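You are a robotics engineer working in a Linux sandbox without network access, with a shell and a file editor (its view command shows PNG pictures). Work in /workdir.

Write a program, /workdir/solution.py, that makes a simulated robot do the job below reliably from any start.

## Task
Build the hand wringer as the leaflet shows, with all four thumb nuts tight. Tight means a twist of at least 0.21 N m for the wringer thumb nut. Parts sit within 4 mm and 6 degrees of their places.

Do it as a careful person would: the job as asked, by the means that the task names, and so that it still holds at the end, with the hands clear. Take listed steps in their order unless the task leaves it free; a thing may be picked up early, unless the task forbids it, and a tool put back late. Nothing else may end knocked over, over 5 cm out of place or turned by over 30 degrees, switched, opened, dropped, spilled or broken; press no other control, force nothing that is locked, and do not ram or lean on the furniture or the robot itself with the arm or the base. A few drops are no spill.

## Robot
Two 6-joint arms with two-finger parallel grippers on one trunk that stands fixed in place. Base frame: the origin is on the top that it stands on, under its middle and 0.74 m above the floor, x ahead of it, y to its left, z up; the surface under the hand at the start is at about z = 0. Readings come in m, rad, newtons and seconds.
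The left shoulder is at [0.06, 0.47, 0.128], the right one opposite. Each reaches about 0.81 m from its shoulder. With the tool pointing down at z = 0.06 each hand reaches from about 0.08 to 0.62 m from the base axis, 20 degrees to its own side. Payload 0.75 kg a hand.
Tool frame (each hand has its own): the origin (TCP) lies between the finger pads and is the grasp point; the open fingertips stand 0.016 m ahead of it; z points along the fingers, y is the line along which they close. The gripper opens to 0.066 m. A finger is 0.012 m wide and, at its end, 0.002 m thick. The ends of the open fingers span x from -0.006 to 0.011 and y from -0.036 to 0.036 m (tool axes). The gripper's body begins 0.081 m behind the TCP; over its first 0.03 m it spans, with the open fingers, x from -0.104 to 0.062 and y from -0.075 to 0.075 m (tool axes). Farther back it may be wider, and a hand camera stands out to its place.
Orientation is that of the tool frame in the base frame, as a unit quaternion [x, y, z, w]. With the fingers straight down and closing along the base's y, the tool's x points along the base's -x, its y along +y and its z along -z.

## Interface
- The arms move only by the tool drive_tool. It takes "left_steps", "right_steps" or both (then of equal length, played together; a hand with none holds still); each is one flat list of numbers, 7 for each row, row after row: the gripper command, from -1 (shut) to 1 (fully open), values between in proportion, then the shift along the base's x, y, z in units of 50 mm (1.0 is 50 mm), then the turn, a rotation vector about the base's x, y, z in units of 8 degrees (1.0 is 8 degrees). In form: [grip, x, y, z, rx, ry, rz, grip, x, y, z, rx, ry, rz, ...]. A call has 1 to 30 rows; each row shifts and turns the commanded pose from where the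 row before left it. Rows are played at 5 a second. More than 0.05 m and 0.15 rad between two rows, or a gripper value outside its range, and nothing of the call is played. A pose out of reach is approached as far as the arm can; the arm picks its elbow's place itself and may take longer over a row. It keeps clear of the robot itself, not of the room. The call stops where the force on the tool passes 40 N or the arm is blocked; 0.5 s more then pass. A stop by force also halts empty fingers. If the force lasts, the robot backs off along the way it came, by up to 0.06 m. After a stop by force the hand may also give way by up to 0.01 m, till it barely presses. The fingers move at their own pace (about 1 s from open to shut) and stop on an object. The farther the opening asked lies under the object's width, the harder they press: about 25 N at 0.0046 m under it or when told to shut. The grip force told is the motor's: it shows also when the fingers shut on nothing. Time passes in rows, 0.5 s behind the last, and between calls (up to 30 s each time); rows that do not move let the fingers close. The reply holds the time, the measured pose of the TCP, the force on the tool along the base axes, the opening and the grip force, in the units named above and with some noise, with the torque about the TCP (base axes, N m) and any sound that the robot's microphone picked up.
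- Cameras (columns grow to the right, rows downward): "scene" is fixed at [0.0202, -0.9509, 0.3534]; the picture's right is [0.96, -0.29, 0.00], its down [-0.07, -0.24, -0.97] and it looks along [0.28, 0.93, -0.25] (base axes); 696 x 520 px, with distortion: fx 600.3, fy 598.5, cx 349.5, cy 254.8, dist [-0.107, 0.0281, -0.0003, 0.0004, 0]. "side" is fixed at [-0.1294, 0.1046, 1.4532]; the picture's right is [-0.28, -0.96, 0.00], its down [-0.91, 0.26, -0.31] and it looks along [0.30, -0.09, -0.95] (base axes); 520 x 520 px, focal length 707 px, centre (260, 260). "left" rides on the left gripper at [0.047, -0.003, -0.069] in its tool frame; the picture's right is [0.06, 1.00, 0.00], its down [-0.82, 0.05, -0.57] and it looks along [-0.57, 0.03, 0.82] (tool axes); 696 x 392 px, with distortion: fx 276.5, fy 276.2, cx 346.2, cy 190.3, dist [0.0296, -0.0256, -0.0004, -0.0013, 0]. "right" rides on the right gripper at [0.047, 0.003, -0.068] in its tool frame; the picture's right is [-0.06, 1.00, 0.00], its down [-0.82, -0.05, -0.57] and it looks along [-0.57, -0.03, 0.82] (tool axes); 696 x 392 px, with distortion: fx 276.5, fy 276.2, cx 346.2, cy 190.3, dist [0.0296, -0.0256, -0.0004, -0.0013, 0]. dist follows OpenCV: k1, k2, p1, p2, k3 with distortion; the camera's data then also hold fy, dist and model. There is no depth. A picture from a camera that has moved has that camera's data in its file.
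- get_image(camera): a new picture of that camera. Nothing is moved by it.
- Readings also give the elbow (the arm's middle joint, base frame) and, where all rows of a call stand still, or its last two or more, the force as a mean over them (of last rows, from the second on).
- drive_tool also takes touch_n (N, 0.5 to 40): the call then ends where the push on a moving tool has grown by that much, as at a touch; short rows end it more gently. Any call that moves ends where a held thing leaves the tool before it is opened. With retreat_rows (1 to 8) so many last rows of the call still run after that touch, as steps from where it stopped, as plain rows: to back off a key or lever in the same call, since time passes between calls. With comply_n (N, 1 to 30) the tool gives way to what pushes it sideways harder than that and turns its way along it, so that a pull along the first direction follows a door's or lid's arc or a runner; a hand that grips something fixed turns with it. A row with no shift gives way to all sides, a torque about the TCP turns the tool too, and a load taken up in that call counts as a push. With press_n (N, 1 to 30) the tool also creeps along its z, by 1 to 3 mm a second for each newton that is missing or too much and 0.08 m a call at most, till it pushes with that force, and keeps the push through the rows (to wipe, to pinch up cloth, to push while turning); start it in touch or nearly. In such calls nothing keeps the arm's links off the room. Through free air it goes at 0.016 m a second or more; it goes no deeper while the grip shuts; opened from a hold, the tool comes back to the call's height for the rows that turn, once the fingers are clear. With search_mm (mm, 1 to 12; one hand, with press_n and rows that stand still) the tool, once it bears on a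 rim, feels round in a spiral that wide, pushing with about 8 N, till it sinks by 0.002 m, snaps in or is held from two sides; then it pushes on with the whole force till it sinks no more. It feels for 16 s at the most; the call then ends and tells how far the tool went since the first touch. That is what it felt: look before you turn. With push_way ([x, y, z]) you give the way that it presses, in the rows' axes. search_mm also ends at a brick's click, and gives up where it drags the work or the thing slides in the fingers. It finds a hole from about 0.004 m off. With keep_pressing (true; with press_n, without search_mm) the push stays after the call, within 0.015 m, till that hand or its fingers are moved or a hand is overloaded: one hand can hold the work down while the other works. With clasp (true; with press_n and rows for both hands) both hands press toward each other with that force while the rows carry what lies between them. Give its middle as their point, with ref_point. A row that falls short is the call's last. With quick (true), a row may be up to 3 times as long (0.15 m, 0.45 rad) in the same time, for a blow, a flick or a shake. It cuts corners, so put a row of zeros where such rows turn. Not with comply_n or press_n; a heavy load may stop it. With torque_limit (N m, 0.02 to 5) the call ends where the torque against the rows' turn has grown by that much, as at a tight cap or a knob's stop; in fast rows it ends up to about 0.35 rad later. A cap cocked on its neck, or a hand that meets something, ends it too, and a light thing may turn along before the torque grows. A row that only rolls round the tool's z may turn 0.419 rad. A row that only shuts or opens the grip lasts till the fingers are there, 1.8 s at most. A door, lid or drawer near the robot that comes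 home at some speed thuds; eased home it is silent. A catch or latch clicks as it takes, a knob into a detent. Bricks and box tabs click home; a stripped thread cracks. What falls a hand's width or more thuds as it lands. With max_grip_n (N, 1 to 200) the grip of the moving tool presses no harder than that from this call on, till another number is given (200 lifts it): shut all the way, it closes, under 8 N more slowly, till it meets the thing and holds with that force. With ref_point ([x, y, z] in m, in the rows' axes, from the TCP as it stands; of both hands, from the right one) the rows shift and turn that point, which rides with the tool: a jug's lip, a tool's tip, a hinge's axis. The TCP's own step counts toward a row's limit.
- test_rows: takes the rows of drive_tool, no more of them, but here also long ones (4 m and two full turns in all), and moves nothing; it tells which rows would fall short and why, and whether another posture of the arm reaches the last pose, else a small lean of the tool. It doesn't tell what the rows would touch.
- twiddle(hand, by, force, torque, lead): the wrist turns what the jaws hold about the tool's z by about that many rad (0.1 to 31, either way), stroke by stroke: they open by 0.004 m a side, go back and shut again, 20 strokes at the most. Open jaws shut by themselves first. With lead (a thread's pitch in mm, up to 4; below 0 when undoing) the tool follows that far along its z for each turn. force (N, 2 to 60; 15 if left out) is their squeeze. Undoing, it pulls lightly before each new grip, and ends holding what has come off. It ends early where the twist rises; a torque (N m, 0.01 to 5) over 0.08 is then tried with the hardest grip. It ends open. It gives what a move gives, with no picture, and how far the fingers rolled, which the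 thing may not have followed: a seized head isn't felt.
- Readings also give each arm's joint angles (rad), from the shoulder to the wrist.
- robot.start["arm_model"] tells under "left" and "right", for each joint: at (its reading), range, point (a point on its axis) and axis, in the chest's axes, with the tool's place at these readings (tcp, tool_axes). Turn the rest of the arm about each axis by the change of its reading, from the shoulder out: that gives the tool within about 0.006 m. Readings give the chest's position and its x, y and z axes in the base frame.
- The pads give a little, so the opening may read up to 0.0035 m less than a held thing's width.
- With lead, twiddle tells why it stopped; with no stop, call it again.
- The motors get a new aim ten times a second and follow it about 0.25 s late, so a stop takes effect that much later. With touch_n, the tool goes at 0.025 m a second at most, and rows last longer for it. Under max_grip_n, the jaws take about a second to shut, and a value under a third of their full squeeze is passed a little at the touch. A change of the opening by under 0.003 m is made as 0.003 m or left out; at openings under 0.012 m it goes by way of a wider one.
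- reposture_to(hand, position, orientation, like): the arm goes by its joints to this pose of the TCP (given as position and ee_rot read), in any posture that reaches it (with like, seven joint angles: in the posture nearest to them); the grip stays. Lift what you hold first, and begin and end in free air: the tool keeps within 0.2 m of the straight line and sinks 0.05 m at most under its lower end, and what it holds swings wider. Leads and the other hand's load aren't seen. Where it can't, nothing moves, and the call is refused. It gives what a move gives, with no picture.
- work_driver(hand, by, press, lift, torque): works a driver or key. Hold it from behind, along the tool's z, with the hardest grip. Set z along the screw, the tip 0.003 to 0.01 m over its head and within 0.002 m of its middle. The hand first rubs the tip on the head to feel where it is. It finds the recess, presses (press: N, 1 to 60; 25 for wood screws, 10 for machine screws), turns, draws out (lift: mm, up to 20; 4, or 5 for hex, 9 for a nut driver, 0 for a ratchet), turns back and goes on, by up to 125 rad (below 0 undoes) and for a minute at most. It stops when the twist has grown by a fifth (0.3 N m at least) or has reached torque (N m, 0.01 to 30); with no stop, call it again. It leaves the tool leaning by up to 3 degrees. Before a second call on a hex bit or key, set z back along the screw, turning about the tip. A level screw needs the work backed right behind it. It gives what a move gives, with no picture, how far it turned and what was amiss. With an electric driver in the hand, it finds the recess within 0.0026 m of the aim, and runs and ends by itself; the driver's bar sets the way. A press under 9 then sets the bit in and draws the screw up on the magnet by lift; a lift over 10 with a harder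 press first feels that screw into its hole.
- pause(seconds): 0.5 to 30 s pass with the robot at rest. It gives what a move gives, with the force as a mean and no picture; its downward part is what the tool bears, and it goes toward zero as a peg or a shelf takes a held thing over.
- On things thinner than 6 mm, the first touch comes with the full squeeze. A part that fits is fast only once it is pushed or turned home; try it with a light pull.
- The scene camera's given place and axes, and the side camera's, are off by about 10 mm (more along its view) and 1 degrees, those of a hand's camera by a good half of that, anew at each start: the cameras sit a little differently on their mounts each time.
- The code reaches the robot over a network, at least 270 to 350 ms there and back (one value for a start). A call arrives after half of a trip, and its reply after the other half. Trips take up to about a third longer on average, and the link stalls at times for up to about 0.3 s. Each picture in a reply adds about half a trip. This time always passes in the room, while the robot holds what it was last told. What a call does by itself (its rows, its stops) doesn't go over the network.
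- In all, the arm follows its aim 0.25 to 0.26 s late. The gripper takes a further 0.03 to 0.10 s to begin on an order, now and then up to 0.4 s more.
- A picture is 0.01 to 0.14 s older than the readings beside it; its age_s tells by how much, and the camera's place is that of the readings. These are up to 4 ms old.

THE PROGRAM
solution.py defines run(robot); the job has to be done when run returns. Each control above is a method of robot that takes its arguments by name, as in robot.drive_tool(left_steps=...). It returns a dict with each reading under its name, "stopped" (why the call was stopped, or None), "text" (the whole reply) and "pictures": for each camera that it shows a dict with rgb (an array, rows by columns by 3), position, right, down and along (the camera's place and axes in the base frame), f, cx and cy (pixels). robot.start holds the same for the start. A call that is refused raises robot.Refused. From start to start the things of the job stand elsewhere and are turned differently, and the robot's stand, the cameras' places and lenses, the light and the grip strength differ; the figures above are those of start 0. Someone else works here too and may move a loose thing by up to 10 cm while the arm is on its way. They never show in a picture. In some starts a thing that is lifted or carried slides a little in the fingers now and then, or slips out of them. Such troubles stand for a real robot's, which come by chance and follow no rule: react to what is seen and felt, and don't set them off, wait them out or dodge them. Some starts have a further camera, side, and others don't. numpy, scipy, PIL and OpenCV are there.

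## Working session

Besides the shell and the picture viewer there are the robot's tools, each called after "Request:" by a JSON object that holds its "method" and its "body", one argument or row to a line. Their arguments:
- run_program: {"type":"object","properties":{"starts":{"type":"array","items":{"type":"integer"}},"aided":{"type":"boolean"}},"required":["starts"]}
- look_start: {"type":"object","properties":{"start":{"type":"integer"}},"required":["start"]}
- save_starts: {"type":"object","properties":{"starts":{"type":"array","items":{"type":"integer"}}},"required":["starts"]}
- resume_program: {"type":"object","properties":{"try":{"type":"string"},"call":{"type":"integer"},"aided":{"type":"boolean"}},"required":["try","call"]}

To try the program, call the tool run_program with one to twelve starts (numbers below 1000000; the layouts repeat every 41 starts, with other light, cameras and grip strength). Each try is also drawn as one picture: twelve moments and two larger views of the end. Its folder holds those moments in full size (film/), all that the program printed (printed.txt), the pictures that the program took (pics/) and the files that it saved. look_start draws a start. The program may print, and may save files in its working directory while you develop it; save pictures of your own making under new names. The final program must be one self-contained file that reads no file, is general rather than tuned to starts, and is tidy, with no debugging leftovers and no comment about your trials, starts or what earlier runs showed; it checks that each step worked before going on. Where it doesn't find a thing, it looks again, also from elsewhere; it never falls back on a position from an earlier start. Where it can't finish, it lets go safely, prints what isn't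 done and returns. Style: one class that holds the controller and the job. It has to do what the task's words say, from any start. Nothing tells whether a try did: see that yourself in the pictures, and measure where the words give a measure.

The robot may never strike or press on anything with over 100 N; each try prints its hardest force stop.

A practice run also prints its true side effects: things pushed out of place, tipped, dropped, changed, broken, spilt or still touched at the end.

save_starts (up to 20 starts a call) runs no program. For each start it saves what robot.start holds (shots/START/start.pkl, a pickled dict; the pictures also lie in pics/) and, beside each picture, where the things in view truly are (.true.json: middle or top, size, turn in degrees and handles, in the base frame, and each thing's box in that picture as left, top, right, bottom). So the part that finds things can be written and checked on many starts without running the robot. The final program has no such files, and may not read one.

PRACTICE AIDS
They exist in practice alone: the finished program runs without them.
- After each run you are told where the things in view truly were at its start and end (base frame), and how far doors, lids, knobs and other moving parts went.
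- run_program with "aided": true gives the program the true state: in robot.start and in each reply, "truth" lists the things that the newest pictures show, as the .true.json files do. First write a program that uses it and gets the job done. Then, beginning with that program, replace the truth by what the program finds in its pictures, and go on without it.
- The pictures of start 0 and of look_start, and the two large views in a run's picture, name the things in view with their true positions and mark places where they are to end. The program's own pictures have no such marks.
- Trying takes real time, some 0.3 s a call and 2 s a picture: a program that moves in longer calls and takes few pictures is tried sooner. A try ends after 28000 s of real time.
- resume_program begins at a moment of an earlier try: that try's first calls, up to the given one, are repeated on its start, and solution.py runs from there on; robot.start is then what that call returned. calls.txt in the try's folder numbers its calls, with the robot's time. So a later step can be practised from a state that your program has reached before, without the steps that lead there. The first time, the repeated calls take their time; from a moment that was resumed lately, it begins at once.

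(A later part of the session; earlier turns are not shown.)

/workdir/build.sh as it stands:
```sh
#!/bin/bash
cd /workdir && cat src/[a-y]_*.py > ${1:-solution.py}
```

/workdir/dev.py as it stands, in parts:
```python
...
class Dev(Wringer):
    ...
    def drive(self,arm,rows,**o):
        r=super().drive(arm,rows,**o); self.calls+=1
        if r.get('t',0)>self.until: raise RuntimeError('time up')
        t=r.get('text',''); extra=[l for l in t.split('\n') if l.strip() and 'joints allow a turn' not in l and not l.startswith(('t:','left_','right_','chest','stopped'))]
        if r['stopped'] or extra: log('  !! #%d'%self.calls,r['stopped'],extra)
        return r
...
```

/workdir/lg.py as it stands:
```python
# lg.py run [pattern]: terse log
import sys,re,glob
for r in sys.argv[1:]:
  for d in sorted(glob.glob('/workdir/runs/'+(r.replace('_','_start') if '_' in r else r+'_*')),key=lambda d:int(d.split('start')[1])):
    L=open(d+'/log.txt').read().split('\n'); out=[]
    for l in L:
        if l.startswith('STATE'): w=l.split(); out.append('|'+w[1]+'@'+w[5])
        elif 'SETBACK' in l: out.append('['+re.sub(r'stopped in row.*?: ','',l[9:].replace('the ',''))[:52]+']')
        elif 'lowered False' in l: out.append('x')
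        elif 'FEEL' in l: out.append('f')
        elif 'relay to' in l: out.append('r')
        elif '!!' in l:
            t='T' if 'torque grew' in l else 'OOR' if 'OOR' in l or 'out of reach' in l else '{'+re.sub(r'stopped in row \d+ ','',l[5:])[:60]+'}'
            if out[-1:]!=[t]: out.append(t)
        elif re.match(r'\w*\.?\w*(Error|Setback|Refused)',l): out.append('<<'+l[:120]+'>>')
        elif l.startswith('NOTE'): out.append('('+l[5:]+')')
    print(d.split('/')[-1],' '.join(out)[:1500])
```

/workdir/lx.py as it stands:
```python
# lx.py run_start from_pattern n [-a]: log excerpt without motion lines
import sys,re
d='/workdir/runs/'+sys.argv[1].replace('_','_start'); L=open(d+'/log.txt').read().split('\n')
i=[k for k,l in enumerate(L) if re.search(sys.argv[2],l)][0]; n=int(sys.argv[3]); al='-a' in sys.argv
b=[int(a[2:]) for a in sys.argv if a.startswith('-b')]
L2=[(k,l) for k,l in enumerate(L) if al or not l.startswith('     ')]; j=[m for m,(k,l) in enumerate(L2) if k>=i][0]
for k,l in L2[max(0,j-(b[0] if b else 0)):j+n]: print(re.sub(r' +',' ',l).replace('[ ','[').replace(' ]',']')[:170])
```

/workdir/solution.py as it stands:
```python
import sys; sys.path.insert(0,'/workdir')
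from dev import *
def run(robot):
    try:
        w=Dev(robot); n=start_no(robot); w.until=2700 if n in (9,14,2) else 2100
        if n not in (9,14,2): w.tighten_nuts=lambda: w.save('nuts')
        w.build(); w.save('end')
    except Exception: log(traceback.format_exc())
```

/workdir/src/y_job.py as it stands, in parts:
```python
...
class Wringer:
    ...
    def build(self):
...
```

Request:
{"method": "run_program", "body": {
  "starts": [2,9,13,19,7,4,21,25,18,35,14,5],
  "aided": true
}}

```text
start 2: the program ran to its end; ended at 1023 s after 439 calls; force stops 0; side effects: wr buffer2 is still touched; picture: runs/018_start2/film.png
truly, at the start (base frame, m): drip pan middle [0.218, 0.026, 0.018], turned 61.0 degrees; drive roller middle [0.327, 0.327, 0.05], turned -90.0 degrees; pressure roller middle [0.247, 0.34, 0.05], turned -90.0 degrees; tall bearing block middle [0.527, -0.24, 0.028], turned 82.0 degrees; short bearing block middle [0.336, -0.387, 0.018], turned -171.0 degrees; tall bearing block middle [0.436, -0.109, 0.029], turned -98.0 degrees; short bearing block middle [0.39, -0.291, 0.019], turned -178.0 degrees; wringer yoke middle [0.445, 0.401, 0.019], turned 84.0 degrees; rubber buffer middle [0.358, -0.117, 0.019], turned 6.0 degrees; rubber buffer middle [0.448, -0.362, 0.019], turned -147.0 degrees; rubber buffer middle [0.376, -0.173, 0.019], turned -175.0 degrees; rubber buffer middle [0.195, -0.345, 0.019], turned 135.0 degrees; wringer thumb nut middle [0.192, -0.183, 0.017], turned -107.0 degrees; wringer thumb nut middle [0.266, -0.357, 0.017], turned 120.0 degrees; wringer thumb nut middle [0.284, -0.11, 0.017], turned -104.0 degrees; wringer thumb nut middle [0.435, -0.263, 0.017], turned 148.0 degrees
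truly, at the end (base frame, m): drip pan middle [0.425, 0.05, 0.032], turned 90.0 degrees; drive roller middle [0.424, 0.036, 0.064], turned -90.0 degrees; pressure roller middle [0.423, 0.049, 0.105], turned 90.0 degrees; tall bearing block middle [0.424, -0.049, 0.085], turned 90.0 degrees; short bearing block middle [0.423, -0.048, 0.116], turned -90.0 degrees; tall bearing block middle [0.424, 0.148, 0.085], turned -90.0 degrees; short bearing block middle [0.424, 0.147, 0.116], turned -90.0 degrees; wringer yoke middle [0.445, 0.401, 0.019], turned 84.0 degrees; rubber buffer middle [0.35, -0.113, 0.017], turned 53.0 degrees; rubber buffer middle [0.448, -0.362, 0.019], turned -147.0 degrees; rubber buffer middle [0.453, 0.149, 0.214], turned -12.0 degrees; rubber buffer middle [0.195, -0.345, 0.019], turned 135.0 degrees; wringer thumb nut middle [0.192, -0.183, 0.017], turned -107.0 degrees; wringer thumb nut middle [0.266, -0.357, 0.017], turned 120.0 degrees; wringer thumb nut middle [0.284, -0.11, 0.017], turned -104.0 degrees; wringer thumb nut middle [0.435, -0.263, 0.017], turned 148.0 degrees

start 9: the program ran to its end; ended at 2084 s after 738 calls; force stops 0; side effects: none; picture: runs/018_start9/film.png
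truly, at the start (base frame, m): drip pan middle [0.197, 0.099, 0.018], turned -76.0 degrees; drive roller middle [0.327, 0.327, 0.05], turned -90.0 degrees; pressure roller middle [0.247, 0.34, 0.05], turned -90.0 degrees; tall bearing block middle [0.438, -0.15, 0.029], turned -90.0 degrees; short bearing block middle [0.398, -0.241, 0.019], turned -18.0 degrees; tall bearing block middle [0.508, -0.355, 0.029], turned -173.0 degrees; short bearing block middle [0.431, -0.337, 0.019], turned -144.0 degrees; wringer yoke middle [0.488, 0.404, 0.019], turned -53.0 degrees; rubber buffer middle [0.325, -0.064, 0.019], turned 116.0 degrees; rubber buffer middle [0.339, -0.363, 0.019], turned 117.0 degrees; rubber buffer middle [0.281, -0.277, 0.019], turned -147.0 degrees; rubber buffer middle [0.247, -0.346, 0.019], turned -118.0 degrees; wringer thumb nut middle [0.268, -0.229, 0.017], turned 171.0 degrees; wringer thumb nut middle [0.198, -0.354, 0.017], turned -96.0 degrees; wringer thumb nut middle [0.204, -0.197, 0.017], turned 174.0 degrees; wringer thumb nut middle [0.508, -0.272, 0.017], turned 95.0 degrees
truly, at the end (base frame, m): drip pan middle [0.425, 0.049, 0.032], turned -90.0 degrees; drive roller middle [0.423, 0.037, 0.064], turned -90.0 degrees; pressure roller middle [0.423, 0.05, 0.105], turned 90.0 degrees; tall bearing block middle [0.423, 0.148, 0.085], turned -90.0 degrees; short bearing block middle [0.423, 0.148, 0.116], turned -90.0 degrees; tall bearing block middle [0.423, -0.048, 0.085], turned -90.0 degrees; short bearing block middle [0.423, -0.047, 0.116], turned 90.0 degrees; wringer yoke middle [0.423, 0.05, 0.156], turned -89.0 degrees; rubber buffer middle [0.395, -0.047, 0.136], turned 17.0 degrees; rubber buffer middle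 [0.452, -0.047, 0.136], turned 64.0 degrees; rubber buffer middle [0.396, 0.148, 0.136], turned -112.0 degrees; wringer thumb nut middle [0.395, 0.148, 0.164], turned -137.0 degrees; wringer thumb nut middle [0.395, -0.048, 0.163], turned 47.0 degrees; wringer thumb nut middle [0.451, 0.148, 0.163], turned -52.0 degrees; wringer thumb nut middle [0.451, -0.048, 0.163], turned 127.0 degrees
The wringer is built and its four thumb nuts are tight.

start 13: the program ran to its end; ended at 1239 s after 526 calls; force stops 0; side effects: none; picture: runs/018_start13/film.png
truly, at the start (base frame, m): drip pan middle [0.216, 0.051, 0.018], turned -177.0 degrees; drive roller middle [0.327, 0.277, 0.05], turned -90.0 degrees; pressure roller middle [0.247, 0.29, 0.05], turned -90.0 degrees; tall bearing block middle [0.196, -0.172, 0.029], turned 46.0 degrees; short bearing block middle [0.445, -0.437, 0.018], turned 19.0 degrees; tall bearing block middle [0.46, -0.292, 0.029], turned 88.0 degrees; short bearing block middle [0.384, -0.358, 0.019], turned -10.0 degrees; wringer yoke middle [0.448, 0.28, 0.019], turned -90.0 degrees; rubber buffer middle [0.296, -0.44, 0.01], turned 33.0 degrees; rubber buffer middle [0.269, -0.114, 0.019], turned -14.0 degrees; rubber buffer middle [0.323, -0.133, 0.019], turned 162.0 degrees; rubber buffer middle [0.296, -0.061, 0.019], turned -115.0 degrees; wringer thumb nut middle [0.219, -0.438, 0.012], turned 46.0 degrees; wringer thumb nut middle [0.2, -0.083, 0.017], turned 31.0 degrees; wringer thumb nut middle [0.526, -0.359, 0.012], turned -94.0 degrees; wringer thumb nut middle [0.172, -0.346, 0.014], turned 91.0 degrees
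truly, at the end (base frame, m): drip pan middle [0.425, -0.001, 0.032], turned 90.0 degrees; drive roller middle [0.424, -0.014, 0.064], turned -90.0 degrees; pressure roller middle [0.424, 0.0, 0.105], turned 90.0 degrees; tall bearing block middle [0.424, 0.098, 0.085], turned 90.0 degrees; short bearing block middle [0.424, 0.099, 0.116], turned 90.0 degrees; tall bearing block middle [0.424, -0.098, 0.085], turned -90.0 degrees; short bearing block middle [0.424, -0.098, 0.116], turned 91.0 degrees; wringer yoke middle [0.422, 0.0, 0.156], turned -90.0 degrees; rubber buffer middle [0.452, -0.098, 0.136], turned -68.0 degrees; rubber buffer middle [0.396, 0.098, 0.136], turned -31.0 degrees; rubber buffer middle [0.395, -0.098, 0.136], turned 37.0 degrees; rubber buffer middle [0.451, 0.098, 0.136], turned 23.0 degrees; wringer thumb nut middle [0.395, 0.098, 0.171], turned -126.0 degrees; wringer thumb nut middle [0.451, 0.098, 0.171], turned 175.0 degrees; wringer thumb nut middle [0.451, -0.098, 0.171], turned -25.0 degrees; wringer thumb nut middle [0.395, -0.098, 0.171], turned 179.0 degrees
Not done: thumb nut: 4 not shown to be tight

start 19: the program ran to its end; ended at 1437 s after 638 calls; force stops 0; side effects: none; picture: runs/018_start19/film.png
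truly, at the start (base frame, m): drip pan middle [0.217, 0.021, 0.018], turned 54.0 degrees; drive roller middle [0.327, 0.277, 0.05], turned -90.0 degrees; pressure roller middle [0.247, 0.29, 0.05], turned -90.0 degrees; tall bearing block middle [0.422, -0.209, 0.029], turned 76.0 degrees; short bearing block middle [0.162, -0.163, 0.01], turned -175.0 degrees; tall bearing block middle [0.492, -0.229, 0.029], turned -173.0 degrees; short bearing block middle [0.49, -0.376, 0.019], turned 85.0 degrees; wringer yoke middle [0.448, 0.28, 0.019], turned -90.0 degrees; rubber buffer middle [0.322, -0.402, 0.019], turned 88.0 degrees; rubber buffer middle [0.426, -0.353, 0.019], turned 3.0 degrees; rubber buffer middle [0.253, -0.407, 0.019], turned 3.0 degrees; rubber buffer middle [0.178, -0.376, 0.01], turned 79.0 degrees; wringer thumb nut middle [0.336, -0.163, 0.017], turned -112.0 degrees; wringer thumb nut middle [0.374, -0.312, 0.017], turned 16.0 degrees; wringer thumb nut middle [0.386, -0.437, 0.013], turned 70.0 degrees; wringer thumb nut middle [0.194, -0.444, 0.014], turned -1.0 degrees
truly, at the end (base frame, m): drip pan middle [0.424, 0.0, 0.032], turned 90.0 degrees; drive roller middle [0.424, -0.013, 0.064], turned -90.0 degrees; pressure roller middle [0.423, 0.001, 0.105], turned 90.0 degrees; tall bearing block middle [0.423, 0.098, 0.085], turned 90.0 degrees; short bearing block middle [0.423, -0.098, 0.116], turned 90.0 degrees; tall bearing block middle [0.423, -0.099, 0.085], turned 90.0 degrees; short bearing block middle [0.423, 0.099, 0.116], turned -90.0 degrees; wringer yoke middle [0.424, -0.001, 0.156], turned -90.0 degrees; rubber buffer middle [0.452, 0.098, 0.136], turned -51.0 degrees; rubber buffer middle [0.451, -0.097,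 0.136], turned -127.0 degrees; rubber buffer middle [0.395, 0.098, 0.136], turned -128.0 degrees; rubber buffer middle [0.395, -0.097, 0.136], turned -127.0 degrees; wringer thumb nut middle [0.451, 0.098, 0.171], turned 166.0 degrees; wringer thumb nut middle [0.451, -0.098, 0.171], turned -112.0 degrees; wringer thumb nut middle [0.395, 0.098, 0.171], turned -119.0 degrees; wringer thumb nut middle [0.175, -0.483, 0.014], turned 54.0 degrees

start 7: the program ran to its end; ended at 1730 s after 716 calls; force stops 0; side effects: none; picture: runs/018_start7/film.png
truly, at the start (base frame, m): drip pan middle [0.233, 0.008, 0.018], turned 135.0 degrees; drive roller middle [0.327, 0.277, 0.05], turned -90.0 degrees; pressure roller middle [0.247, 0.29, 0.05], turned -90.0 degrees; tall bearing block middle [0.413, -0.261, 0.029], turned 70.0 degrees; short bearing block middle [0.254, -0.394, 0.019], turned -68.0 degrees; tall bearing block middle [0.508, -0.456, 0.01], turned 121.0 degrees; short bearing block middle [0.511, -0.312, 0.019], turned -84.0 degrees; wringer yoke middle [0.523, 0.3, 0.019], turned -163.0 degrees; rubber buffer middle [0.44, -0.143, 0.019], turned 82.0 degrees; rubber buffer middle [0.299, -0.132, 0.019], turned 105.0 degrees; rubber buffer middle [0.166, -0.249, 0.008], turned -87.0 degrees; rubber buffer middle [0.174, -0.36, 0.008], turned -86.0 degrees; wringer thumb nut middle [0.44, -0.315, 0.017], turned 167.0 degrees; wringer thumb nut middle [0.179, -0.146, 0.012], turned -79.0 degrees; wringer thumb nut middle [0.33, -0.286, 0.017], turned 104.0 degrees; wringer thumb nut middle [0.33, -0.402, 0.017], turned -54.0 degrees
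truly, at the end (base frame, m): drip pan middle [0.423, 0.0, 0.032], turned 90.0 degrees; drive roller middle [0.423, -0.013, 0.064], turned -90.0 degrees; pressure roller middle [0.423, 0.001, 0.105], turned 90.0 degrees; tall bearing block middle [0.424, 0.098, 0.085], turned 90.0 degrees; short bearing block middle [0.423, 0.098, 0.116], turned -90.0 degrees; tall bearing block middle [0.423, -0.099, 0.085], turned -90.0 degrees; short bearing block middle [0.423, -0.098, 0.116], turned 90.0 degrees; wringer yoke middle [0.423, 0.0, 0.156], turned 90.0 degrees; rubber buffer middle [0.395, -0.098, 0.136], turned -160.0 degrees; rubber buffer middle [0.452, 0.098, 0.136], turned -143.0 degrees; rubber buffer middle [0.395, 0.098, 0.136], turned -157.0 degrees; rubber buffer middle [0.451, -0.099, 0.136], turned 109.0 degrees; wringer thumb nut middle [0.395, -0.098, 0.171], turned 18.0 degrees; wringer thumb nut middle [0.451, 0.098, 0.171], turned -30.0 degrees; wringer thumb nut middle [0.395, 0.098, 0.171], turned -96.0 degrees; wringer thumb nut middle [0.451, -0.098, 0.171], turned -160.0 degrees
Not done: thumb nut: 4 not shown to be tight

start 4: the program ran to its end; ended at 1565 s after 651 calls; force stops 0; side effects: none; picture: runs/018_start4/film.png
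truly, at the start (base frame, m): drip pan middle [0.224, -0.001, 0.018], turned 172.0 degrees; drive roller middle [0.327, 0.227, 0.05], turned -90.0 degrees; pressure roller middle [0.247, 0.24, 0.05], turned -90.0 degrees; tall bearing block middle [0.242, -0.2, 0.029], turned 9.0 degrees; short bearing block middle [0.317, -0.286, 0.019], turned -92.0 degrees; tall bearing block middle [0.403, -0.519, 0.014], turned -59.0 degrees; short bearing block middle [0.488, -0.446, 0.019], turned -164.0 degrees; wringer yoke middle [0.514, 0.283, 0.019], turned 146.0 degrees; rubber buffer middle [0.201, -0.428, 0.019], turned -175.0 degrees; rubber buffer middle [0.192, -0.082, 0.019], turned -115.0 degrees; rubber buffer middle [0.479, -0.363, 0.019], turned -135.0 degrees; rubber buffer middle [0.406, -0.393, 0.019], turned -170.0 degrees; wringer thumb nut middle [0.179, -0.227, 0.012], turned 107.0 degrees; wringer thumb nut middle [0.297, -0.161, 0.017], turned -12.0 degrees; wringer thumb nut middle [0.419, -0.329, 0.017], turned 31.0 degrees; wringer thumb nut middle [0.349, -0.359, 0.017], turned 112.0 degrees
truly, at the end (base frame, m): drip pan middle [0.425, -0.05, 0.032], turned -90.0 degrees; drive roller middle [0.424, -0.064, 0.064], turned -90.0 degrees; pressure roller middle [0.424, -0.049, 0.105], turned 90.0 degrees; tall bearing block middle [0.423, 0.048, 0.085], turned 90.0 degrees; short bearing block middle [0.424, 0.048, 0.116], turned -90.0 degrees; tall bearing block middle [0.423, -0.148, 0.085], turned -90.0 degrees; short bearing block middle [0.423, -0.148, 0.116], turned 90.0 degrees; wringer yoke middle [0.422, -0.049, 0.156], turned -90.0 degrees; rubber buffer middle [0.395, 0.048, 0.136], turned 53.0 degrees; rubber buffer middle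 [0.395, -0.148, 0.136], turned -18.0 degrees; rubber buffer middle [0.451, -0.148, 0.136], turned 25.0 degrees; rubber buffer middle [0.451, 0.047, 0.136], turned 83.0 degrees; wringer thumb nut middle [0.451, 0.048, 0.171], turned 0.0 degrees; wringer thumb nut middle [0.395, -0.148, 0.171], turned -87.0 degrees; wringer thumb nut middle [0.451, -0.148, 0.171], turned -58.0 degrees; wringer thumb nut middle [0.395, 0.048, 0.171], turned -50.0 degrees
Not done: thumb nut: 4 not shown to be tight

start 21: the program ran to its end; ended at 1280 s after 569 calls; force stops 0; side effects: wr buffer1 is still touched; picture: runs/018_start21/film.png
truly, at the start (base frame, m): drip pan middle [0.223, -0.005, 0.018], turned 159.0 degrees; drive roller middle [0.327, 0.327, 0.05], turned -90.0 degrees; pressure roller middle [0.247, 0.34, 0.05], turned -90.0 degrees; tall bearing block middle [0.374, -0.198, 0.029], turned -127.0 degrees; short bearing block middle [0.511, -0.229, 0.019], turned 11.0 degrees; tall bearing block middle [0.201, -0.258, 0.029], turned 61.0 degrees; short bearing block middle [0.409, -0.332, 0.019], turned -58.0 degrees; wringer yoke middle [0.429, 0.343, 0.019], turned 92.0 degrees; rubber buffer middle [0.252, -0.12, 0.019], turned 172.0 degrees; rubber buffer middle [0.18, -0.403, 0.008], turned -19.0 degrees; rubber buffer middle [0.267, -0.259, 0.019], turned -126.0 degrees; rubber buffer middle [0.236, -0.362, 0.019], turned 154.0 degrees; wringer thumb nut middle [0.207, 0.206, 0.017], turned 77.0 degrees; wringer thumb nut middle [0.461, -0.247, 0.017], turned -105.0 degrees; wringer thumb nut middle [0.189, -0.177, 0.017], turned 90.0 degrees; wringer thumb nut middle [0.194, -0.111, 0.017], turned -62.0 degrees
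truly, at the end (base frame, m): drip pan middle [0.424, 0.049, 0.032], turned 91.0 degrees; drive roller middle [0.424, 0.036, 0.064], turned -90.0 degrees; pressure roller middle [0.424, 0.049, 0.105], turned 90.0 degrees; tall bearing block middle [0.424, 0.147, 0.085], turned -90.0 degrees; short bearing block middle [0.424, -0.048, 0.116], turned -90.0 degrees; tall bearing block middle [0.424, -0.048, 0.085], turned 90.0 degrees; short bearing block middle [0.424, 0.148, 0.116], turned 90.0 degrees; wringer yoke middle [0.429, 0.343, 0.019], turned 92.0 degrees; rubber buffer middle [0.451, 0.148, 0.136], turned 143.0 degrees; rubber buffer middle [0.453, -0.048, 0.204], turned -111.0 degrees; rubber buffer middle [0.346, 0.153, 0.017], turned -124.0 degrees; rubber buffer middle [0.395, 0.148, 0.136], turned -158.0 degrees; wringer thumb nut middle [0.207, 0.206, 0.017], turned 77.0 degrees; wringer thumb nut middle [0.461, -0.247, 0.017], turned -105.0 degrees; wringer thumb nut middle [0.189, -0.177, 0.017], turned 90.0 degrees; wringer thumb nut middle [0.194, -0.111, 0.017], turned -62.0 degrees

start 25: the program ran to its end; ended at 1526 s after 665 calls; force stops 0; side effects: none; picture: runs/018_start25/film.png
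truly, at the start (base frame, m): drip pan middle [0.189, 0.018, 0.018], turned -115.0 degrees; drive roller middle [0.327, 0.227, 0.05], turned -90.0 degrees; pressure roller middle [0.247, 0.24, 0.05], turned -90.0 degrees; tall bearing block middle [0.177, -0.324, 0.027], turned 41.0 degrees; short bearing block middle [0.185, -0.214, 0.019], turned -38.0 degrees; tall bearing block middle [0.475, -0.508, 0.01], turned -170.0 degrees; short bearing block middle [0.402, -0.398, 0.019], turned 93.0 degrees; wringer yoke middle [0.498, 0.25, 0.019], turned -174.0 degrees; rubber buffer middle [0.192, -0.466, 0.019], turned 165.0 degrees; rubber buffer middle [0.333, -0.105, 0.019], turned 69.0 degrees; rubber buffer middle [0.267, -0.276, 0.019], turned 6.0 degrees; rubber buffer middle [0.167, -0.152, 0.008], turned 95.0 degrees; wringer thumb nut middle [0.296, 0.031, 0.017], turned -143.0 degrees; wringer thumb nut middle [0.337, -0.476, 0.017], turned -138.0 degrees; wringer thumb nut middle [0.512, -0.376, 0.017], turned -108.0 degrees; wringer thumb nut middle [0.248, -0.449, 0.017], turned -120.0 degrees
truly, at the end (base frame, m): drip pan middle [0.425, -0.051, 0.032], turned -90.0 degrees; drive roller middle [0.423, -0.063, 0.064], turned -90.0 degrees; pressure roller middle [0.423, -0.052, 0.105], turned 90.0 degrees; tall bearing block middle [0.424, 0.048, 0.085], turned 91.0 degrees; short bearing block middle [0.424, 0.047, 0.116], turned 91.0 degrees; tall bearing block middle [0.424, -0.149, 0.085], turned 90.0 degrees; short bearing block middle [0.424, -0.149, 0.116], turned 90.0 degrees; wringer yoke middle [0.422, -0.05, 0.156], turned 90.0 degrees; rubber buffer middle [0.395, 0.048, 0.136], turned 8.0 degrees; rubber buffer middle [0.451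, 0.047, 0.136], turned 6.0 degrees; rubber buffer middle [0.452, -0.148, 0.136], turned 109.0 degrees; rubber buffer middle [0.395, -0.148, 0.136], turned -22.0 degrees; wringer thumb nut middle [0.451, 0.048, 0.171], turned 90.0 degrees; wringer thumb nut middle [0.395, -0.148, 0.171], turned -63.0 degrees; wringer thumb nut middle [0.451, -0.148, 0.171], turned 15.0 degrees; wringer thumb nut middle [0.395, 0.048, 0.171], turned 51.0 degrees
Not done: thumb nut: 4 not shown to be tight

start 18: the program ran to its end; ended at 2103 s after 909 calls; force stops 0; side effects: none; picture: runs/018_start18/film.png
truly, at the start (base frame, m): drip pan middle [0.228, -0.011, 0.018], turned 6.0 degrees; drive roller middle [0.327, 0.277, 0.05], turned -90.0 degrees; pressure roller middle [0.247, 0.29, 0.05], turned -90.0 degrees; tall bearing block middle [0.15, -0.131, 0.01], turned -98.0 degrees; short bearing block middle [0.496, -0.428, 0.019], turned -94.0 degrees; tall bearing block middle [0.158, -0.268, 0.01], turned -167.0 degrees; short bearing block middle [0.513, -0.322, 0.019], turned 77.0 degrees; wringer yoke middle [0.448, 0.28, 0.019], turned -90.0 degrees; rubber buffer middle [0.363, -0.293, 0.019], turned 129.0 degrees; rubber buffer middle [0.451, -0.236, 0.019], turned 66.0 degrees; rubber buffer middle [0.201, -0.333, 0.019], turned 114.0 degrees; rubber buffer middle [0.491, -0.264, 0.019], turned 163.0 degrees; wringer thumb nut middle [0.295, -0.352, 0.017], turned -25.0 degrees; wringer thumb nut middle [0.412, -0.483, 0.008], turned 139.0 degrees; wringer thumb nut middle [0.393, -0.194, 0.017], turned -136.0 degrees; wringer thumb nut middle [0.225, -0.419, 0.017], turned 103.0 degrees
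truly, at the end (base frame, m): drip pan middle [0.423, 0.001, 0.032], turned 90.0 degrees; drive roller middle [0.424, -0.014, 0.064], turned -90.0 degrees; pressure roller middle [0.424, -0.001, 0.105], turned 90.0 degrees; tall bearing block middle [0.424, -0.098, 0.085], turned -90.0 degrees; short bearing block middle [0.424, 0.099, 0.116], turned -90.0 degrees; tall bearing block middle [0.424, 0.098, 0.085], turned 90.0 degrees; short bearing block middle [0.424, -0.098, 0.116], turned -90.0 degrees; wringer yoke middle [0.448, 0.28, 0.019], turned -90.0 degrees; rubber buffer middle [0.395, 0.099, 0.136], turned 23.0 degrees; rubber buffer middle [0.451, -0.236, 0.019], turned 66.0 degrees; rubber buffer middle [0.451, 0.099, 0.136], turned -52.0 degrees; rubber buffer middle [0.491, -0.264, 0.019], turned 163.0 degrees; wringer thumb nut middle [0.295, -0.352, 0.017], turned -25.0 degrees; wringer thumb nut middle [0.412, -0.483, 0.008], turned 139.0 degrees; wringer thumb nut middle [0.393, -0.194, 0.017], turned -136.0 degrees; wringer thumb nut middle [0.225, -0.419, 0.017], turned 103.0 degrees

start 35: the program ran to its end; ended at 1276 s after 568 calls; force stops 0; side effects: none; picture: runs/018_start35/film.png
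truly, at the start (base frame, m): drip pan middle [0.246, 0.078, 0.018], turned -95.0 degrees; drive roller middle [0.327, 0.327, 0.05], turned -90.0 degrees; pressure roller middle [0.247, 0.34, 0.05], turned -90.0 degrees; tall bearing block middle [0.208, -0.085, 0.029], turned -77.0 degrees; short bearing block middle [0.442, -0.192, 0.019], turned -92.0 degrees; tall bearing block middle [0.492, -0.418, 0.01], turned 173.0 degrees; short bearing block middle [0.353, -0.389, 0.017], turned 175.0 degrees; wringer yoke middle [0.448, 0.33, 0.019], turned -90.0 degrees; rubber buffer middle [0.456, -0.249, 0.019], turned 50.0 degrees; rubber buffer middle [0.203, -0.164, 0.019], turned -51.0 degrees; rubber buffer middle [0.278, -0.317, 0.019], turned -71.0 degrees; rubber buffer middle [0.328, -0.076, 0.019], turned 53.0 degrees; wringer thumb nut middle [0.178, -0.346, 0.01], turned -146.0 degrees; wringer thumb nut middle [0.439, -0.327, 0.017], turned 162.0 degrees; wringer thumb nut middle [0.257, -0.369, 0.017], turned -38.0 degrees; wringer thumb nut middle [0.366, -0.166, 0.017], turned 45.0 degrees
truly, at the end (base frame, m): drip pan middle [0.425, 0.052, 0.032], turned -90.0 degrees; drive roller middle [0.423, 0.037, 0.064], turned -90.0 degrees; pressure roller middle [0.423, 0.049, 0.105], turned 90.0 degrees; tall bearing block middle [0.424, 0.148, 0.085], turned -90.0 degrees; short bearing block middle [0.423, -0.049, 0.116], turned -90.0 degrees; tall bearing block middle [0.423, -0.049, 0.085], turned -90.0 degrees; short bearing block middle [0.424, 0.147, 0.116], turned 90.0 degrees; wringer yoke middle [0.423, 0.05, 0.156], turned -90.0 degrees; rubber buffer middle [0.451, -0.048, 0.136], turned -18.0 degrees; rubber buffer middle [0.395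, 0.147, 0.136], turned 127.0 degrees; rubber buffer middle [0.395, -0.049, 0.136], turned 157.0 degrees; rubber buffer middle [0.452, 0.148, 0.136], turned 8.0 degrees; wringer thumb nut middle [0.451, -0.048, 0.171], turned 117.0 degrees; wringer thumb nut middle [0.395, -0.048, 0.171], turned 32.0 degrees; wringer thumb nut middle [0.395, 0.148, 0.171], turned 116.0 degrees; wringer thumb nut middle [0.451, 0.148, 0.171], turned -40.0 degrees
Not done: thumb nut: 4 not shown to be tight

start 14: the program ran to its end; ended at 2367 s after 825 calls; force stops 2, the hardest at 40 N; side effects: none; picture: runs/018_start14/film.png
truly, at the start (base frame, m): drip pan middle [0.276, 0.005, 0.018], turned -79.0 degrees; drive roller middle [0.327, 0.277, 0.05], turned -90.0 degrees; pressure roller middle [0.247, 0.29, 0.05], turned -90.0 degrees; tall bearing block middle [0.442, -0.18, 0.029], turned 37.0 degrees; short bearing block middle [0.259, -0.201, 0.019], turned 147.0 degrees; tall bearing block middle [0.278, -0.414, 0.029], turned -176.0 degrees; short bearing block middle [0.354, -0.221, 0.019], turned 104.0 degrees; wringer yoke middle [0.448, 0.28, 0.019], turned -90.0 degrees; rubber buffer middle [0.189, 0.02, 0.019], turned -46.0 degrees; rubber buffer middle [0.193, -0.086, 0.019], turned 26.0 degrees; rubber buffer middle [0.369, -0.163, 0.019], turned 170.0 degrees; rubber buffer middle [0.514, -0.385, 0.019], turned -8.0 degrees; wringer thumb nut middle [0.18, -0.14, 0.012], turned -78.0 degrees; wringer thumb nut middle [0.191, -0.191, 0.017], turned -165.0 degrees; wringer thumb nut middle [0.283, -0.329, 0.017], turned 87.0 degrees; wringer thumb nut middle [0.218, -0.429, 0.017], turned -48.0 degrees
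truly, at the end (base frame, m): drip pan middle [0.431, -0.001, 0.032], turned -86.0 degrees; drive roller middle [0.431, -0.016, 0.064], turned -86.0 degrees; pressure roller middle [0.43, -0.004, 0.105], turned 93.0 degrees; tall bearing block middle [0.436, -0.101, 0.085], turned -86.0 degrees; short bearing block middle [0.424, 0.095, 0.116], turned -86.0 degrees; tall bearing block middle [0.424, 0.095, 0.085], turned -86.0 degrees; short bearing block middle [0.436, -0.101, 0.116], turned -86.0 degrees; wringer yoke middle [0.43, -0.002, 0.156], turned -86.0 degrees; rubber buffer middle [0.452, 0.097, 0.136], turned -150.0 degrees; rubber buffer middle [0.396, 0.093, 0.136], turned -164.0 degrees; rubber buffer middle [0.408, -0.102, 0.136], turned 44.0 degrees; rubber buffer middle [0.464, -0.099, 0.136], turned 162.0 degrees; wringer thumb nut middle [0.396, 0.093, 0.164], turned 68.0 degrees; wringer thumb nut middle [0.451, 0.097, 0.163], turned 146.0 degrees; wringer thumb nut middle [0.464, -0.099, 0.163], turned 161.0 degrees; wringer thumb nut middle [0.408, -0.102, 0.164], turned -110.0 degrees
Not done: thumb nut: 1 not shown to be tight

start 5: the program ran to its end; ended at 1255 s after 536 calls; force stops 0; side effects: none; picture: runs/018_start5/film.png
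truly, at the start (base frame, m): drip pan middle [0.184, 0.011, 0.017], turned 118.0 degrees; drive roller middle [0.327, 0.277, 0.05], turned -90.0 degrees; pressure roller middle [0.247, 0.29, 0.05], turned -90.0 degrees; tall bearing block middle [0.412, -0.209, 0.029], turned -32.0 degrees; short bearing block middle [0.198, -0.212, 0.019], turned 178.0 degrees; tall bearing block middle [0.394, -0.421, 0.029], turned 80.0 degrees; short bearing block middle [0.522, -0.37, 0.018], turned -102.0 degrees; wringer yoke middle [0.496, 0.359, 0.019], turned 28.0 degrees; rubber buffer middle [0.335, -0.065, 0.019], turned -90.0 degrees; rubber buffer middle [0.218, -0.36, 0.019], turned -25.0 degrees; rubber buffer middle [0.371, -0.293, 0.019], turned 76.0 degrees; rubber buffer middle [0.246, -0.125, 0.019], turned 104.0 degrees; wringer thumb nut middle [0.423, -0.317, 0.017], turned -38.0 degrees; wringer thumb nut middle [0.266, -0.331, 0.017], turned -139.0 degrees; wringer thumb nut middle [0.352, -0.178, 0.017], turned 80.0 degrees; wringer thumb nut middle [0.482, -0.272, 0.017], turned 129.0 degrees
truly, at the end (base frame, m): drip pan middle [0.426, 0.001, 0.034], turned 90.0 degrees; drive roller middle [0.424, -0.014, 0.064], turned -90.0 degrees; pressure roller middle [0.424, -0.001, 0.105], turned 90.0 degrees; tall bearing block middle [0.423, -0.099, 0.085], turned -90.0 degrees; short bearing block middle [0.423, 0.098, 0.116], turned -90.0 degrees; tall bearing block middle [0.423, 0.098, 0.085], turned 90.0 degrees; short bearing block middle [0.423, -0.098, 0.116], turned -90.0 degrees; wringer yoke middle [0.423, -0.001, 0.156], turned 90.0 degrees; rubber buffer middle [0.451, 0.097, 0.136], turned -56.0 degrees; rubber buffer middle [0.451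, -0.098, 0.136], turned 114.0 degrees; rubber buffer middle [0.395, -0.098, 0.136], turned 38.0 degrees; rubber buffer middle [0.395, 0.097, 0.136], turned -127.0 degrees; wringer thumb nut middle [0.451, 0.098, 0.171], turned -137.0 degrees; wringer thumb nut middle [0.395, -0.098, 0.171], turned -48.0 degrees; wringer thumb nut middle [0.451, -0.098, 0.171], turned -45.0 degrees; wringer thumb nut middle [0.395, 0.098, 0.171], turned 85.0 degrees
Not done: thumb nut: 4 not shown to be tight
```

```bash
cd /workdir; python lg.py 018
```

```text
018_start2 |cal@43 |drip0@198 (aside tall) r |drive0@300 |tall0@363 f |tall1@418 |pressure0@472 |short0@534 r f |short1@625 [short bearing block cannot be put anywhere with this] r [short bearing block lies otherwise than it seemed] |rubber0@751 f [rubber buffer is not in fingers as it should be] [rubber buffer is not in fingers as it should be] [rubber buffer is not in fingers as it should be] [rubber buffer is not in fingers as it should be] (notinplace) [rubber buffer has not stayed in its place] f [rubber buffer is not in fingers as it should be] [rubber buffer is not in fingers as it should be] <<vis.Setback: the rubber buffer is not in the fingers as it should be>> <<RuntimeError: too many setbacks>>
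018_start4 |cal@52 |drip0@138 x |drive0@240 |tall0@303 |tall1@358 r r |pressure0@513 x |short0@606 |short1@668 |rubber0@724 f x x x [rubber buffer does not go into its place] (base [0.0.0.][0.0.0.]) |rubber1@913 |rubber2@981 |rubber3@1041 r r r |yoke0@1209 r |thumb0@1340 f f f |thumb1@1406 |thumb2@1460 f |thumb3@1512 |nuts@1558 |end@1565
018_start5 |cal@48 |drip0@184 |drive0@252 |tall0@317 r |tall1@408 |pressure0@478 |short0@537 |short1@589 |rubber0@642 |rubber1@703 |rubber2@759 |rubber3@808 |yoke0@857 |thumb0@917 f |thumb1@980 |thumb2@1041 {#450 (right hand): the held thing left the tool; the command} [right arm was stopped: held thing left tool; command] (base [0.0.0.][0.0.0.]) [thumb nut lies otherwise than it seemed] [thumb nut lies otherwise than it seemed] |thumb3@1146 [no hand can get at a thumb nut] (makeroom thumb nut) r f |nuts@1248 |end@1255
018_start7 |cal@46 |drip0@216 |drive0@289 |tall0@355 r |tall1@445 [no hand can get at a tall bearing block] (makeroom tall bearing block) [no hand can get at a tall bearing block] (makeroom tall bearing block) [no hand can get at a tall bearing block] (makeroom tall bearing block) r |pressure0@579 |short0@651 r |short1@744 |rubber0@800 |rubber1@871 f |rubber2@946 {#403 (right hand): the held thing left the tool; the command} [right arm was stopped: held thing left tool; command] {#404 (right hand): the held thing left the tool; the command} [right arm was stopped: held thing left tool; command] (base [0.0.0.][0.0.0.]) r r [a straight way is out of left arm's reach] [a straight way is out of left arm's reach] r |rubber3@1328 [no hand can get at a rubber buffer] (makeroom rubber buffer) [no hand can get at a rubber buffer] (makeroom rubber buffer) r |yoke0@1450 |thumb0@1526 |thumb1@1570 |thumb2@1625 |thumb3@1671 |nuts@1721 |end@1730
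018_start9 |cal@49 |drip0@112 |drive0@189 |tall0@245 r |tall1@331 |pressure0@385 |short0@449 r |short1@530 |rubber0@583 |rubber1@649 r [rubber buffer is no longer where it was] |rubber2@763 |rubber3@814 |yoke0@856 |thumb0@910 |thumb1@956 |thumb2@1000 |thumb3@1046 |spin@1084 (spun) |spin@1242 (spun) |spin@1384 (spun) |spin@1527 (spun) T (snug) T (snug) T (snug) T (snug) T (tight) T (tight) T (tight) T (tight) |end@2084
018_start13 |cal@46 |drip0@117 |drive0@190 |tall0@251 |tall1@298 f x |pressure0@386 |short0@450 r |short1@544 f x f |rubber0@631 x |rubber1@724 |rubber2@776 [rubber buffer lies otherwise than it seemed] [fingers did not close on rubber buffer as they shoul] |rubber3@883 |yoke0@943 |thumb0@1002 f |thumb1@1054 |thumb2@1106 |thumb3@1149 r f |nuts@1230 |end@1239
018_start14 |cal@45 |drip0@110 {#50 (left hand): the held thing left the tool; the commanded} [left arm was stopped: held thing left tool; commande] (base [0.0.0.][0.0.0.]) |drive0@221 |tall0@282 r |tall1@384 f |pressure0@454 |short0@515 r |short1@601 f x |rubber0@686 |rubber1@746 |rubber2@800 x |rubber3@885 |yoke0@943 |thumb0@1004 |thumb1@1066 |thumb2@1112 |thumb3@1154 |spin@1193 (spun) |spin@1346 (spun) |spin@1509 (spun) |spin@1660 (spun) T (snug) {#675 (right hand): the force on the tool passed its limit at} {#676 None ['stops so far: 1, the hardest at 40 N']} {#677 None ['stops so far: 1, the hardest at 40 N']} [right arm was stopped: force on tool passed its limi] {#678 None ['stops so far: 1, the hardest at 40 N']} {#679 None ['stops so far: 1, the hardest at 40 N']} (base [0.0.0.][0.0.0.]) {#681 None ['stops so far: 1, the hardest at 40 N']} {#682 None ['stops so far: 1, the hardest at 40 N']} {#684 None ['stops so far: 1, the hardest at 40 N']} {#685 None ['stops so far: 1, the hardest at 40 N']}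 {#686 None ['stops so far: 1, the hardest at 40 N']} {#687 None ['stops so far: 1, the hardest at 40 N']} {#688 None ['stops so far: 1, the hardest at 40 N']} {#689 None ['stops so far: 1, the hardest at 40 N']} {#690 None ['stops so far: 1, the hardest at 40 N']} {#691 None ['stops so far: 1, the hardest at 40 N']} {#692 None ['stops so far: 1, the hardest at 40 N']} {#693 None ['stops so far: 1, the hardest at 40 N']} {#694 None ['stops so far: 1, the hardest at 40 N']} {#695 None ['st
018_start18 |cal@50 |drip0@316 |drive0@614 |tall0@674 r r |tall1@1537 r |pressure0@1744 |short0@1807 r f |short1@1909 |rubber0@1974 |rubber1@2029 x <<RuntimeError: time up>>
018_start19 |cal@45 |drip0@136 |drive0@204 |tall0@270 r |tall1@361 f |pressure0@432 |short0@490 r f f |short1@602 r |rubber0@695 x |rubber1@768 |rubber2@820 |rubber3@875 OOR [fingers did not close on rubber buffer as they shoul] |yoke0@968 f f |thumb0@1044 |thumb1@1101 |thumb2@1159 |thumb3@1199 OOR [fingers did not close on thumb nut as they should] OOR [fingers did not close on thumb nut as they should] OOR [fingers did not close on thumb nut as they should] OOR [fingers did not close on thumb nut as they should] OOR [fingers did not close on thumb nut as they should] OOR [fingers did not close on thumb nut as they should] OOR [fingers did not close on thumb nut as they should] <<vis.Setback: the fingers did not close on the thumb nut as they should>> <<RuntimeError: too many setbacks>>
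018_start21 |cal@47 |drip0@115 |drive0@184 |tall0@245 r |tall1@336 |pressure0@391 |short0@456 r |short1@533 f |rubber0@593 (notinplace) |rubber1@692 r {#338 (left hand): the held thing left the tool; the commande} [left arm was stopped: held thing left tool; commande] f f x f x [rubber buffer does not go into its place] {#376 None ['heard: thud']} (base [0.0.0.][0.0.0.]) r |rubber2@1066 [rubber buffer is not in fingers as it should be] [rubber buffer is not in fingers as it should be] [rubber buffer is not in fingers as it should be] [rubber buffer does not go into its place] (base [0.0.0.][0.0.0.]) [rubber buffer is not in fingers as it should be] x [rubber buffer is not in fingers as it should be] [rubber buffer does not go into its place] <<vis.Setback: the rubber buffer does not go into its place>> <<RuntimeError: too many setbacks>>
018_start25 |cal@46 |drip0@150 |drive0@206 (notinplace) |tall0@327 r f f |tall1@426 [no hand can get at a tall bearing block] (makeroom tall bearing block) [no hand can get at a tall bearing block] (makeroom tall bearing block) r |pressure0@538 x x x [pressure roller does not go into its place] (base [0.0.0.][0.0.0.]) x |short0@763 f |short1@822 f x f x |rubber0@929 x |rubber1@1019 |rubber2@1073 |rubber3@1122 |yoke0@1179 |thumb0@1251 |thumb1@1298 {#563 (right hand): the held thing left the tool; the command} [right arm was stopped: held thing left tool; command] (base [0.0.0.][0.0.0.]) |thumb2@1388 f |thumb3@1438 [thumb nut lies otherwise than it seemed] {#631 (right hand): the held thing left the tool; the command} [right arm was stopped: held thing left tool; command] (base [0.0.0.][0.0.0.]) |nuts@1520 |end@1526
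018_start35 |cal@46 |drip0@134 |drive0@199 |tall0@260 r |tall1@355 r r |pressure0@491 |short0@553 r f |short1@657 [short bearing block is no longer where it was] |rubber0@728 |rubber1@796 |rubber2@854 |rubber3@904 x |yoke0@972 |thumb0@1031 |thumb1@1097 r |thumb2@1182 |thumb3@1228 |nuts@1269 |end@1276
```

```bash
cd /workdir
sed -i "s/        elif '!!' in l:/        elif '!!' in l and 'None [\\\\'stops so far' not in l:/" lg.py; sed -i "s/not l.startswith(('t:',/not l.startswith(('stops so far','t:',/" dev.py; ls -l --time-style=full-iso runs/018_*/log.txt | awk '{print $7,$9}' | cut -c1-9,19- | tr '\n' ' '; echo; python lx.py 018_2 'STATE rubber0' 34
```

```text
04:42:34. runs/018_start13/log.txt 05:57:19. runs/018_start14/log.txt 04:49:31. runs/018_start18/log.txt 04:41:56. runs/018_start19/log.txt 04:33:24. runs/018_start2/log.txt 04:43:34. runs/018_start21/log.txt 04:46:47. runs/018_start25/log.txt 04:39:37. runs/018_start35/log.txt 04:50:06. runs/018_start4/log.txt 04:40:58. runs/018_start5/log.txt 04:49:43. runs/018_start7/log.txt 05:45:32. runs/018_start9/log.txt 
STATE rubber0 call 320 t 751 cpu 90
 plan rubber buffer left cost 1.70 [366.9 -117.6 18.7] up [0. -0. 1.] lean 38 w18 cpu 0.6
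 examine v96 rubber buffer True 0.95 [2.2 -0.3 0.1] [-0. -0. -0.]
 grip v97l 0.75 share 0.94 [-0.8 0.3 2.6] [0.3 -0.2 0.2] T[-11.2 1.8 3.3] t0
 grip v98l 0.77 share 0.94 [0.4 0.2 0.4] [-0.3 -0.3 -0.2] T[-7.2 1.4 1.] t1
 aim v98 [-0.7 -1.5 2.2] [-0.1 -0.3 -0.1] lean 38 off [-7.8 -14. -0.3]
 entry [0.1 0.3 0.9] [-0. -0.3 -0.]
 grip v99l 0.66 share 0.90 [0.1 0.1 0.1] [-0.1 1.9 -0.1] T[-6.9 0.9 1.4] t4
 entered True [0.2 0.2 6.] [-2.3 0.9 0.3] calls 2
 FEEL [1.9 1.2 6.9] [-1. -0. 0.5] -> [2.2 0.4 6.3] [-0.6 -0.5 0.5]
 grip v100l 0.20 share 0.53 [9.9 0.1 9.5] [0.3 14.6 0.2] T[5.8 22.9 34.9] t90
 SETBACK the rubber buffer is not in the fingers as it should be
 grip v101l 0.30 share 0.95 [4.7 0.6 10.7] [-0.5 9.6 -0.4] T[5.6 20.2 38.8] t90
 aim v101 [-0.2 -1. 0.2] [0. 0.1 0.2] lean 26 off [-4.7 -7.1 -9.6]
 entry [0.1 -0.2 1.5] [-0.2 -0.2 0.]
 grip v102l 0.22 share 0.69 same T[0.8 14.5 42.9] t80
 SETBACK the rubber buffer is not in the fingers as it should be
 grip v103l 0.23 share 0.96 [0.1 -0.6 0.] [0.6 0.2 0.3] T[-0.1 15.4 42.3] t80
 SETBACK the rubber buffer is not in the fingers as it should be
 examine v104 rubber buffer True 0.57 [-14.3 15. -0.4] [-56. 42. -14.]
 plan rubber buffer left cost 2.87 [383.6 -171.3 18.6] up [-0. 0. -1.] lean 45 w18 cpu 0.2
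 examine v105 rubber buffer True 0.96 [3.8 -2.7 0.2] [0. 0. 0.]
 grip v106l 0.75 share 0.87 [-1.4 0.5 2.6] [0. -0.6 0.] T[-11.6 2.4 3.6] t0
 grip v107l 0.71 share 0.86 [-0.1 -0. 0.2] [0. 0.1 0.] T[-6.3 1.9 2.2] t0
 aim v107 [0. -0.8 1.3] [-0.2 -0.1 -0.] lean 45 off [-8.8 -13.4 -0.6]
 entry [-0. 0.3 -0.7] [0.1 0.3 -0.]
 grip v108l 0.60 share 0.85 [1.6 -0. -1.5] [-0. 3.1 -0.] T[-6.6 1.4 3.7] t6
 entered True [2.4 2.2 4.5] [-3. 1.4 0.2] calls 3
 grip v109l 0.24 share 0.48 [0.1 -0.2 -1.2] [-0.2 -0.8 -0.2] T[-3.2 7.5 6.7] t83
 SETBACK the rubber buffer is not in the fingers as it should be
 grip v110l 0.27 share 0.73 [-1.6 -0. -10.2] [-0.1 -3.7 -0.1] T[-6.4 1.1 1.4] t83
 aim v110 [0.7 -1. 1.3] [-0.2 0.1 -0.1] lean 46 off [-2.8 -5.7 7.5]
 entry [0.9 1.5 -1.1] [0.1 -0.2 -0.2]
 grip v111l 0.29 share 0.65 [0.1 -0.2 0.1] [-0.1 -0.1 -0.1] T[-6.9 1.9 2.8] t86
```

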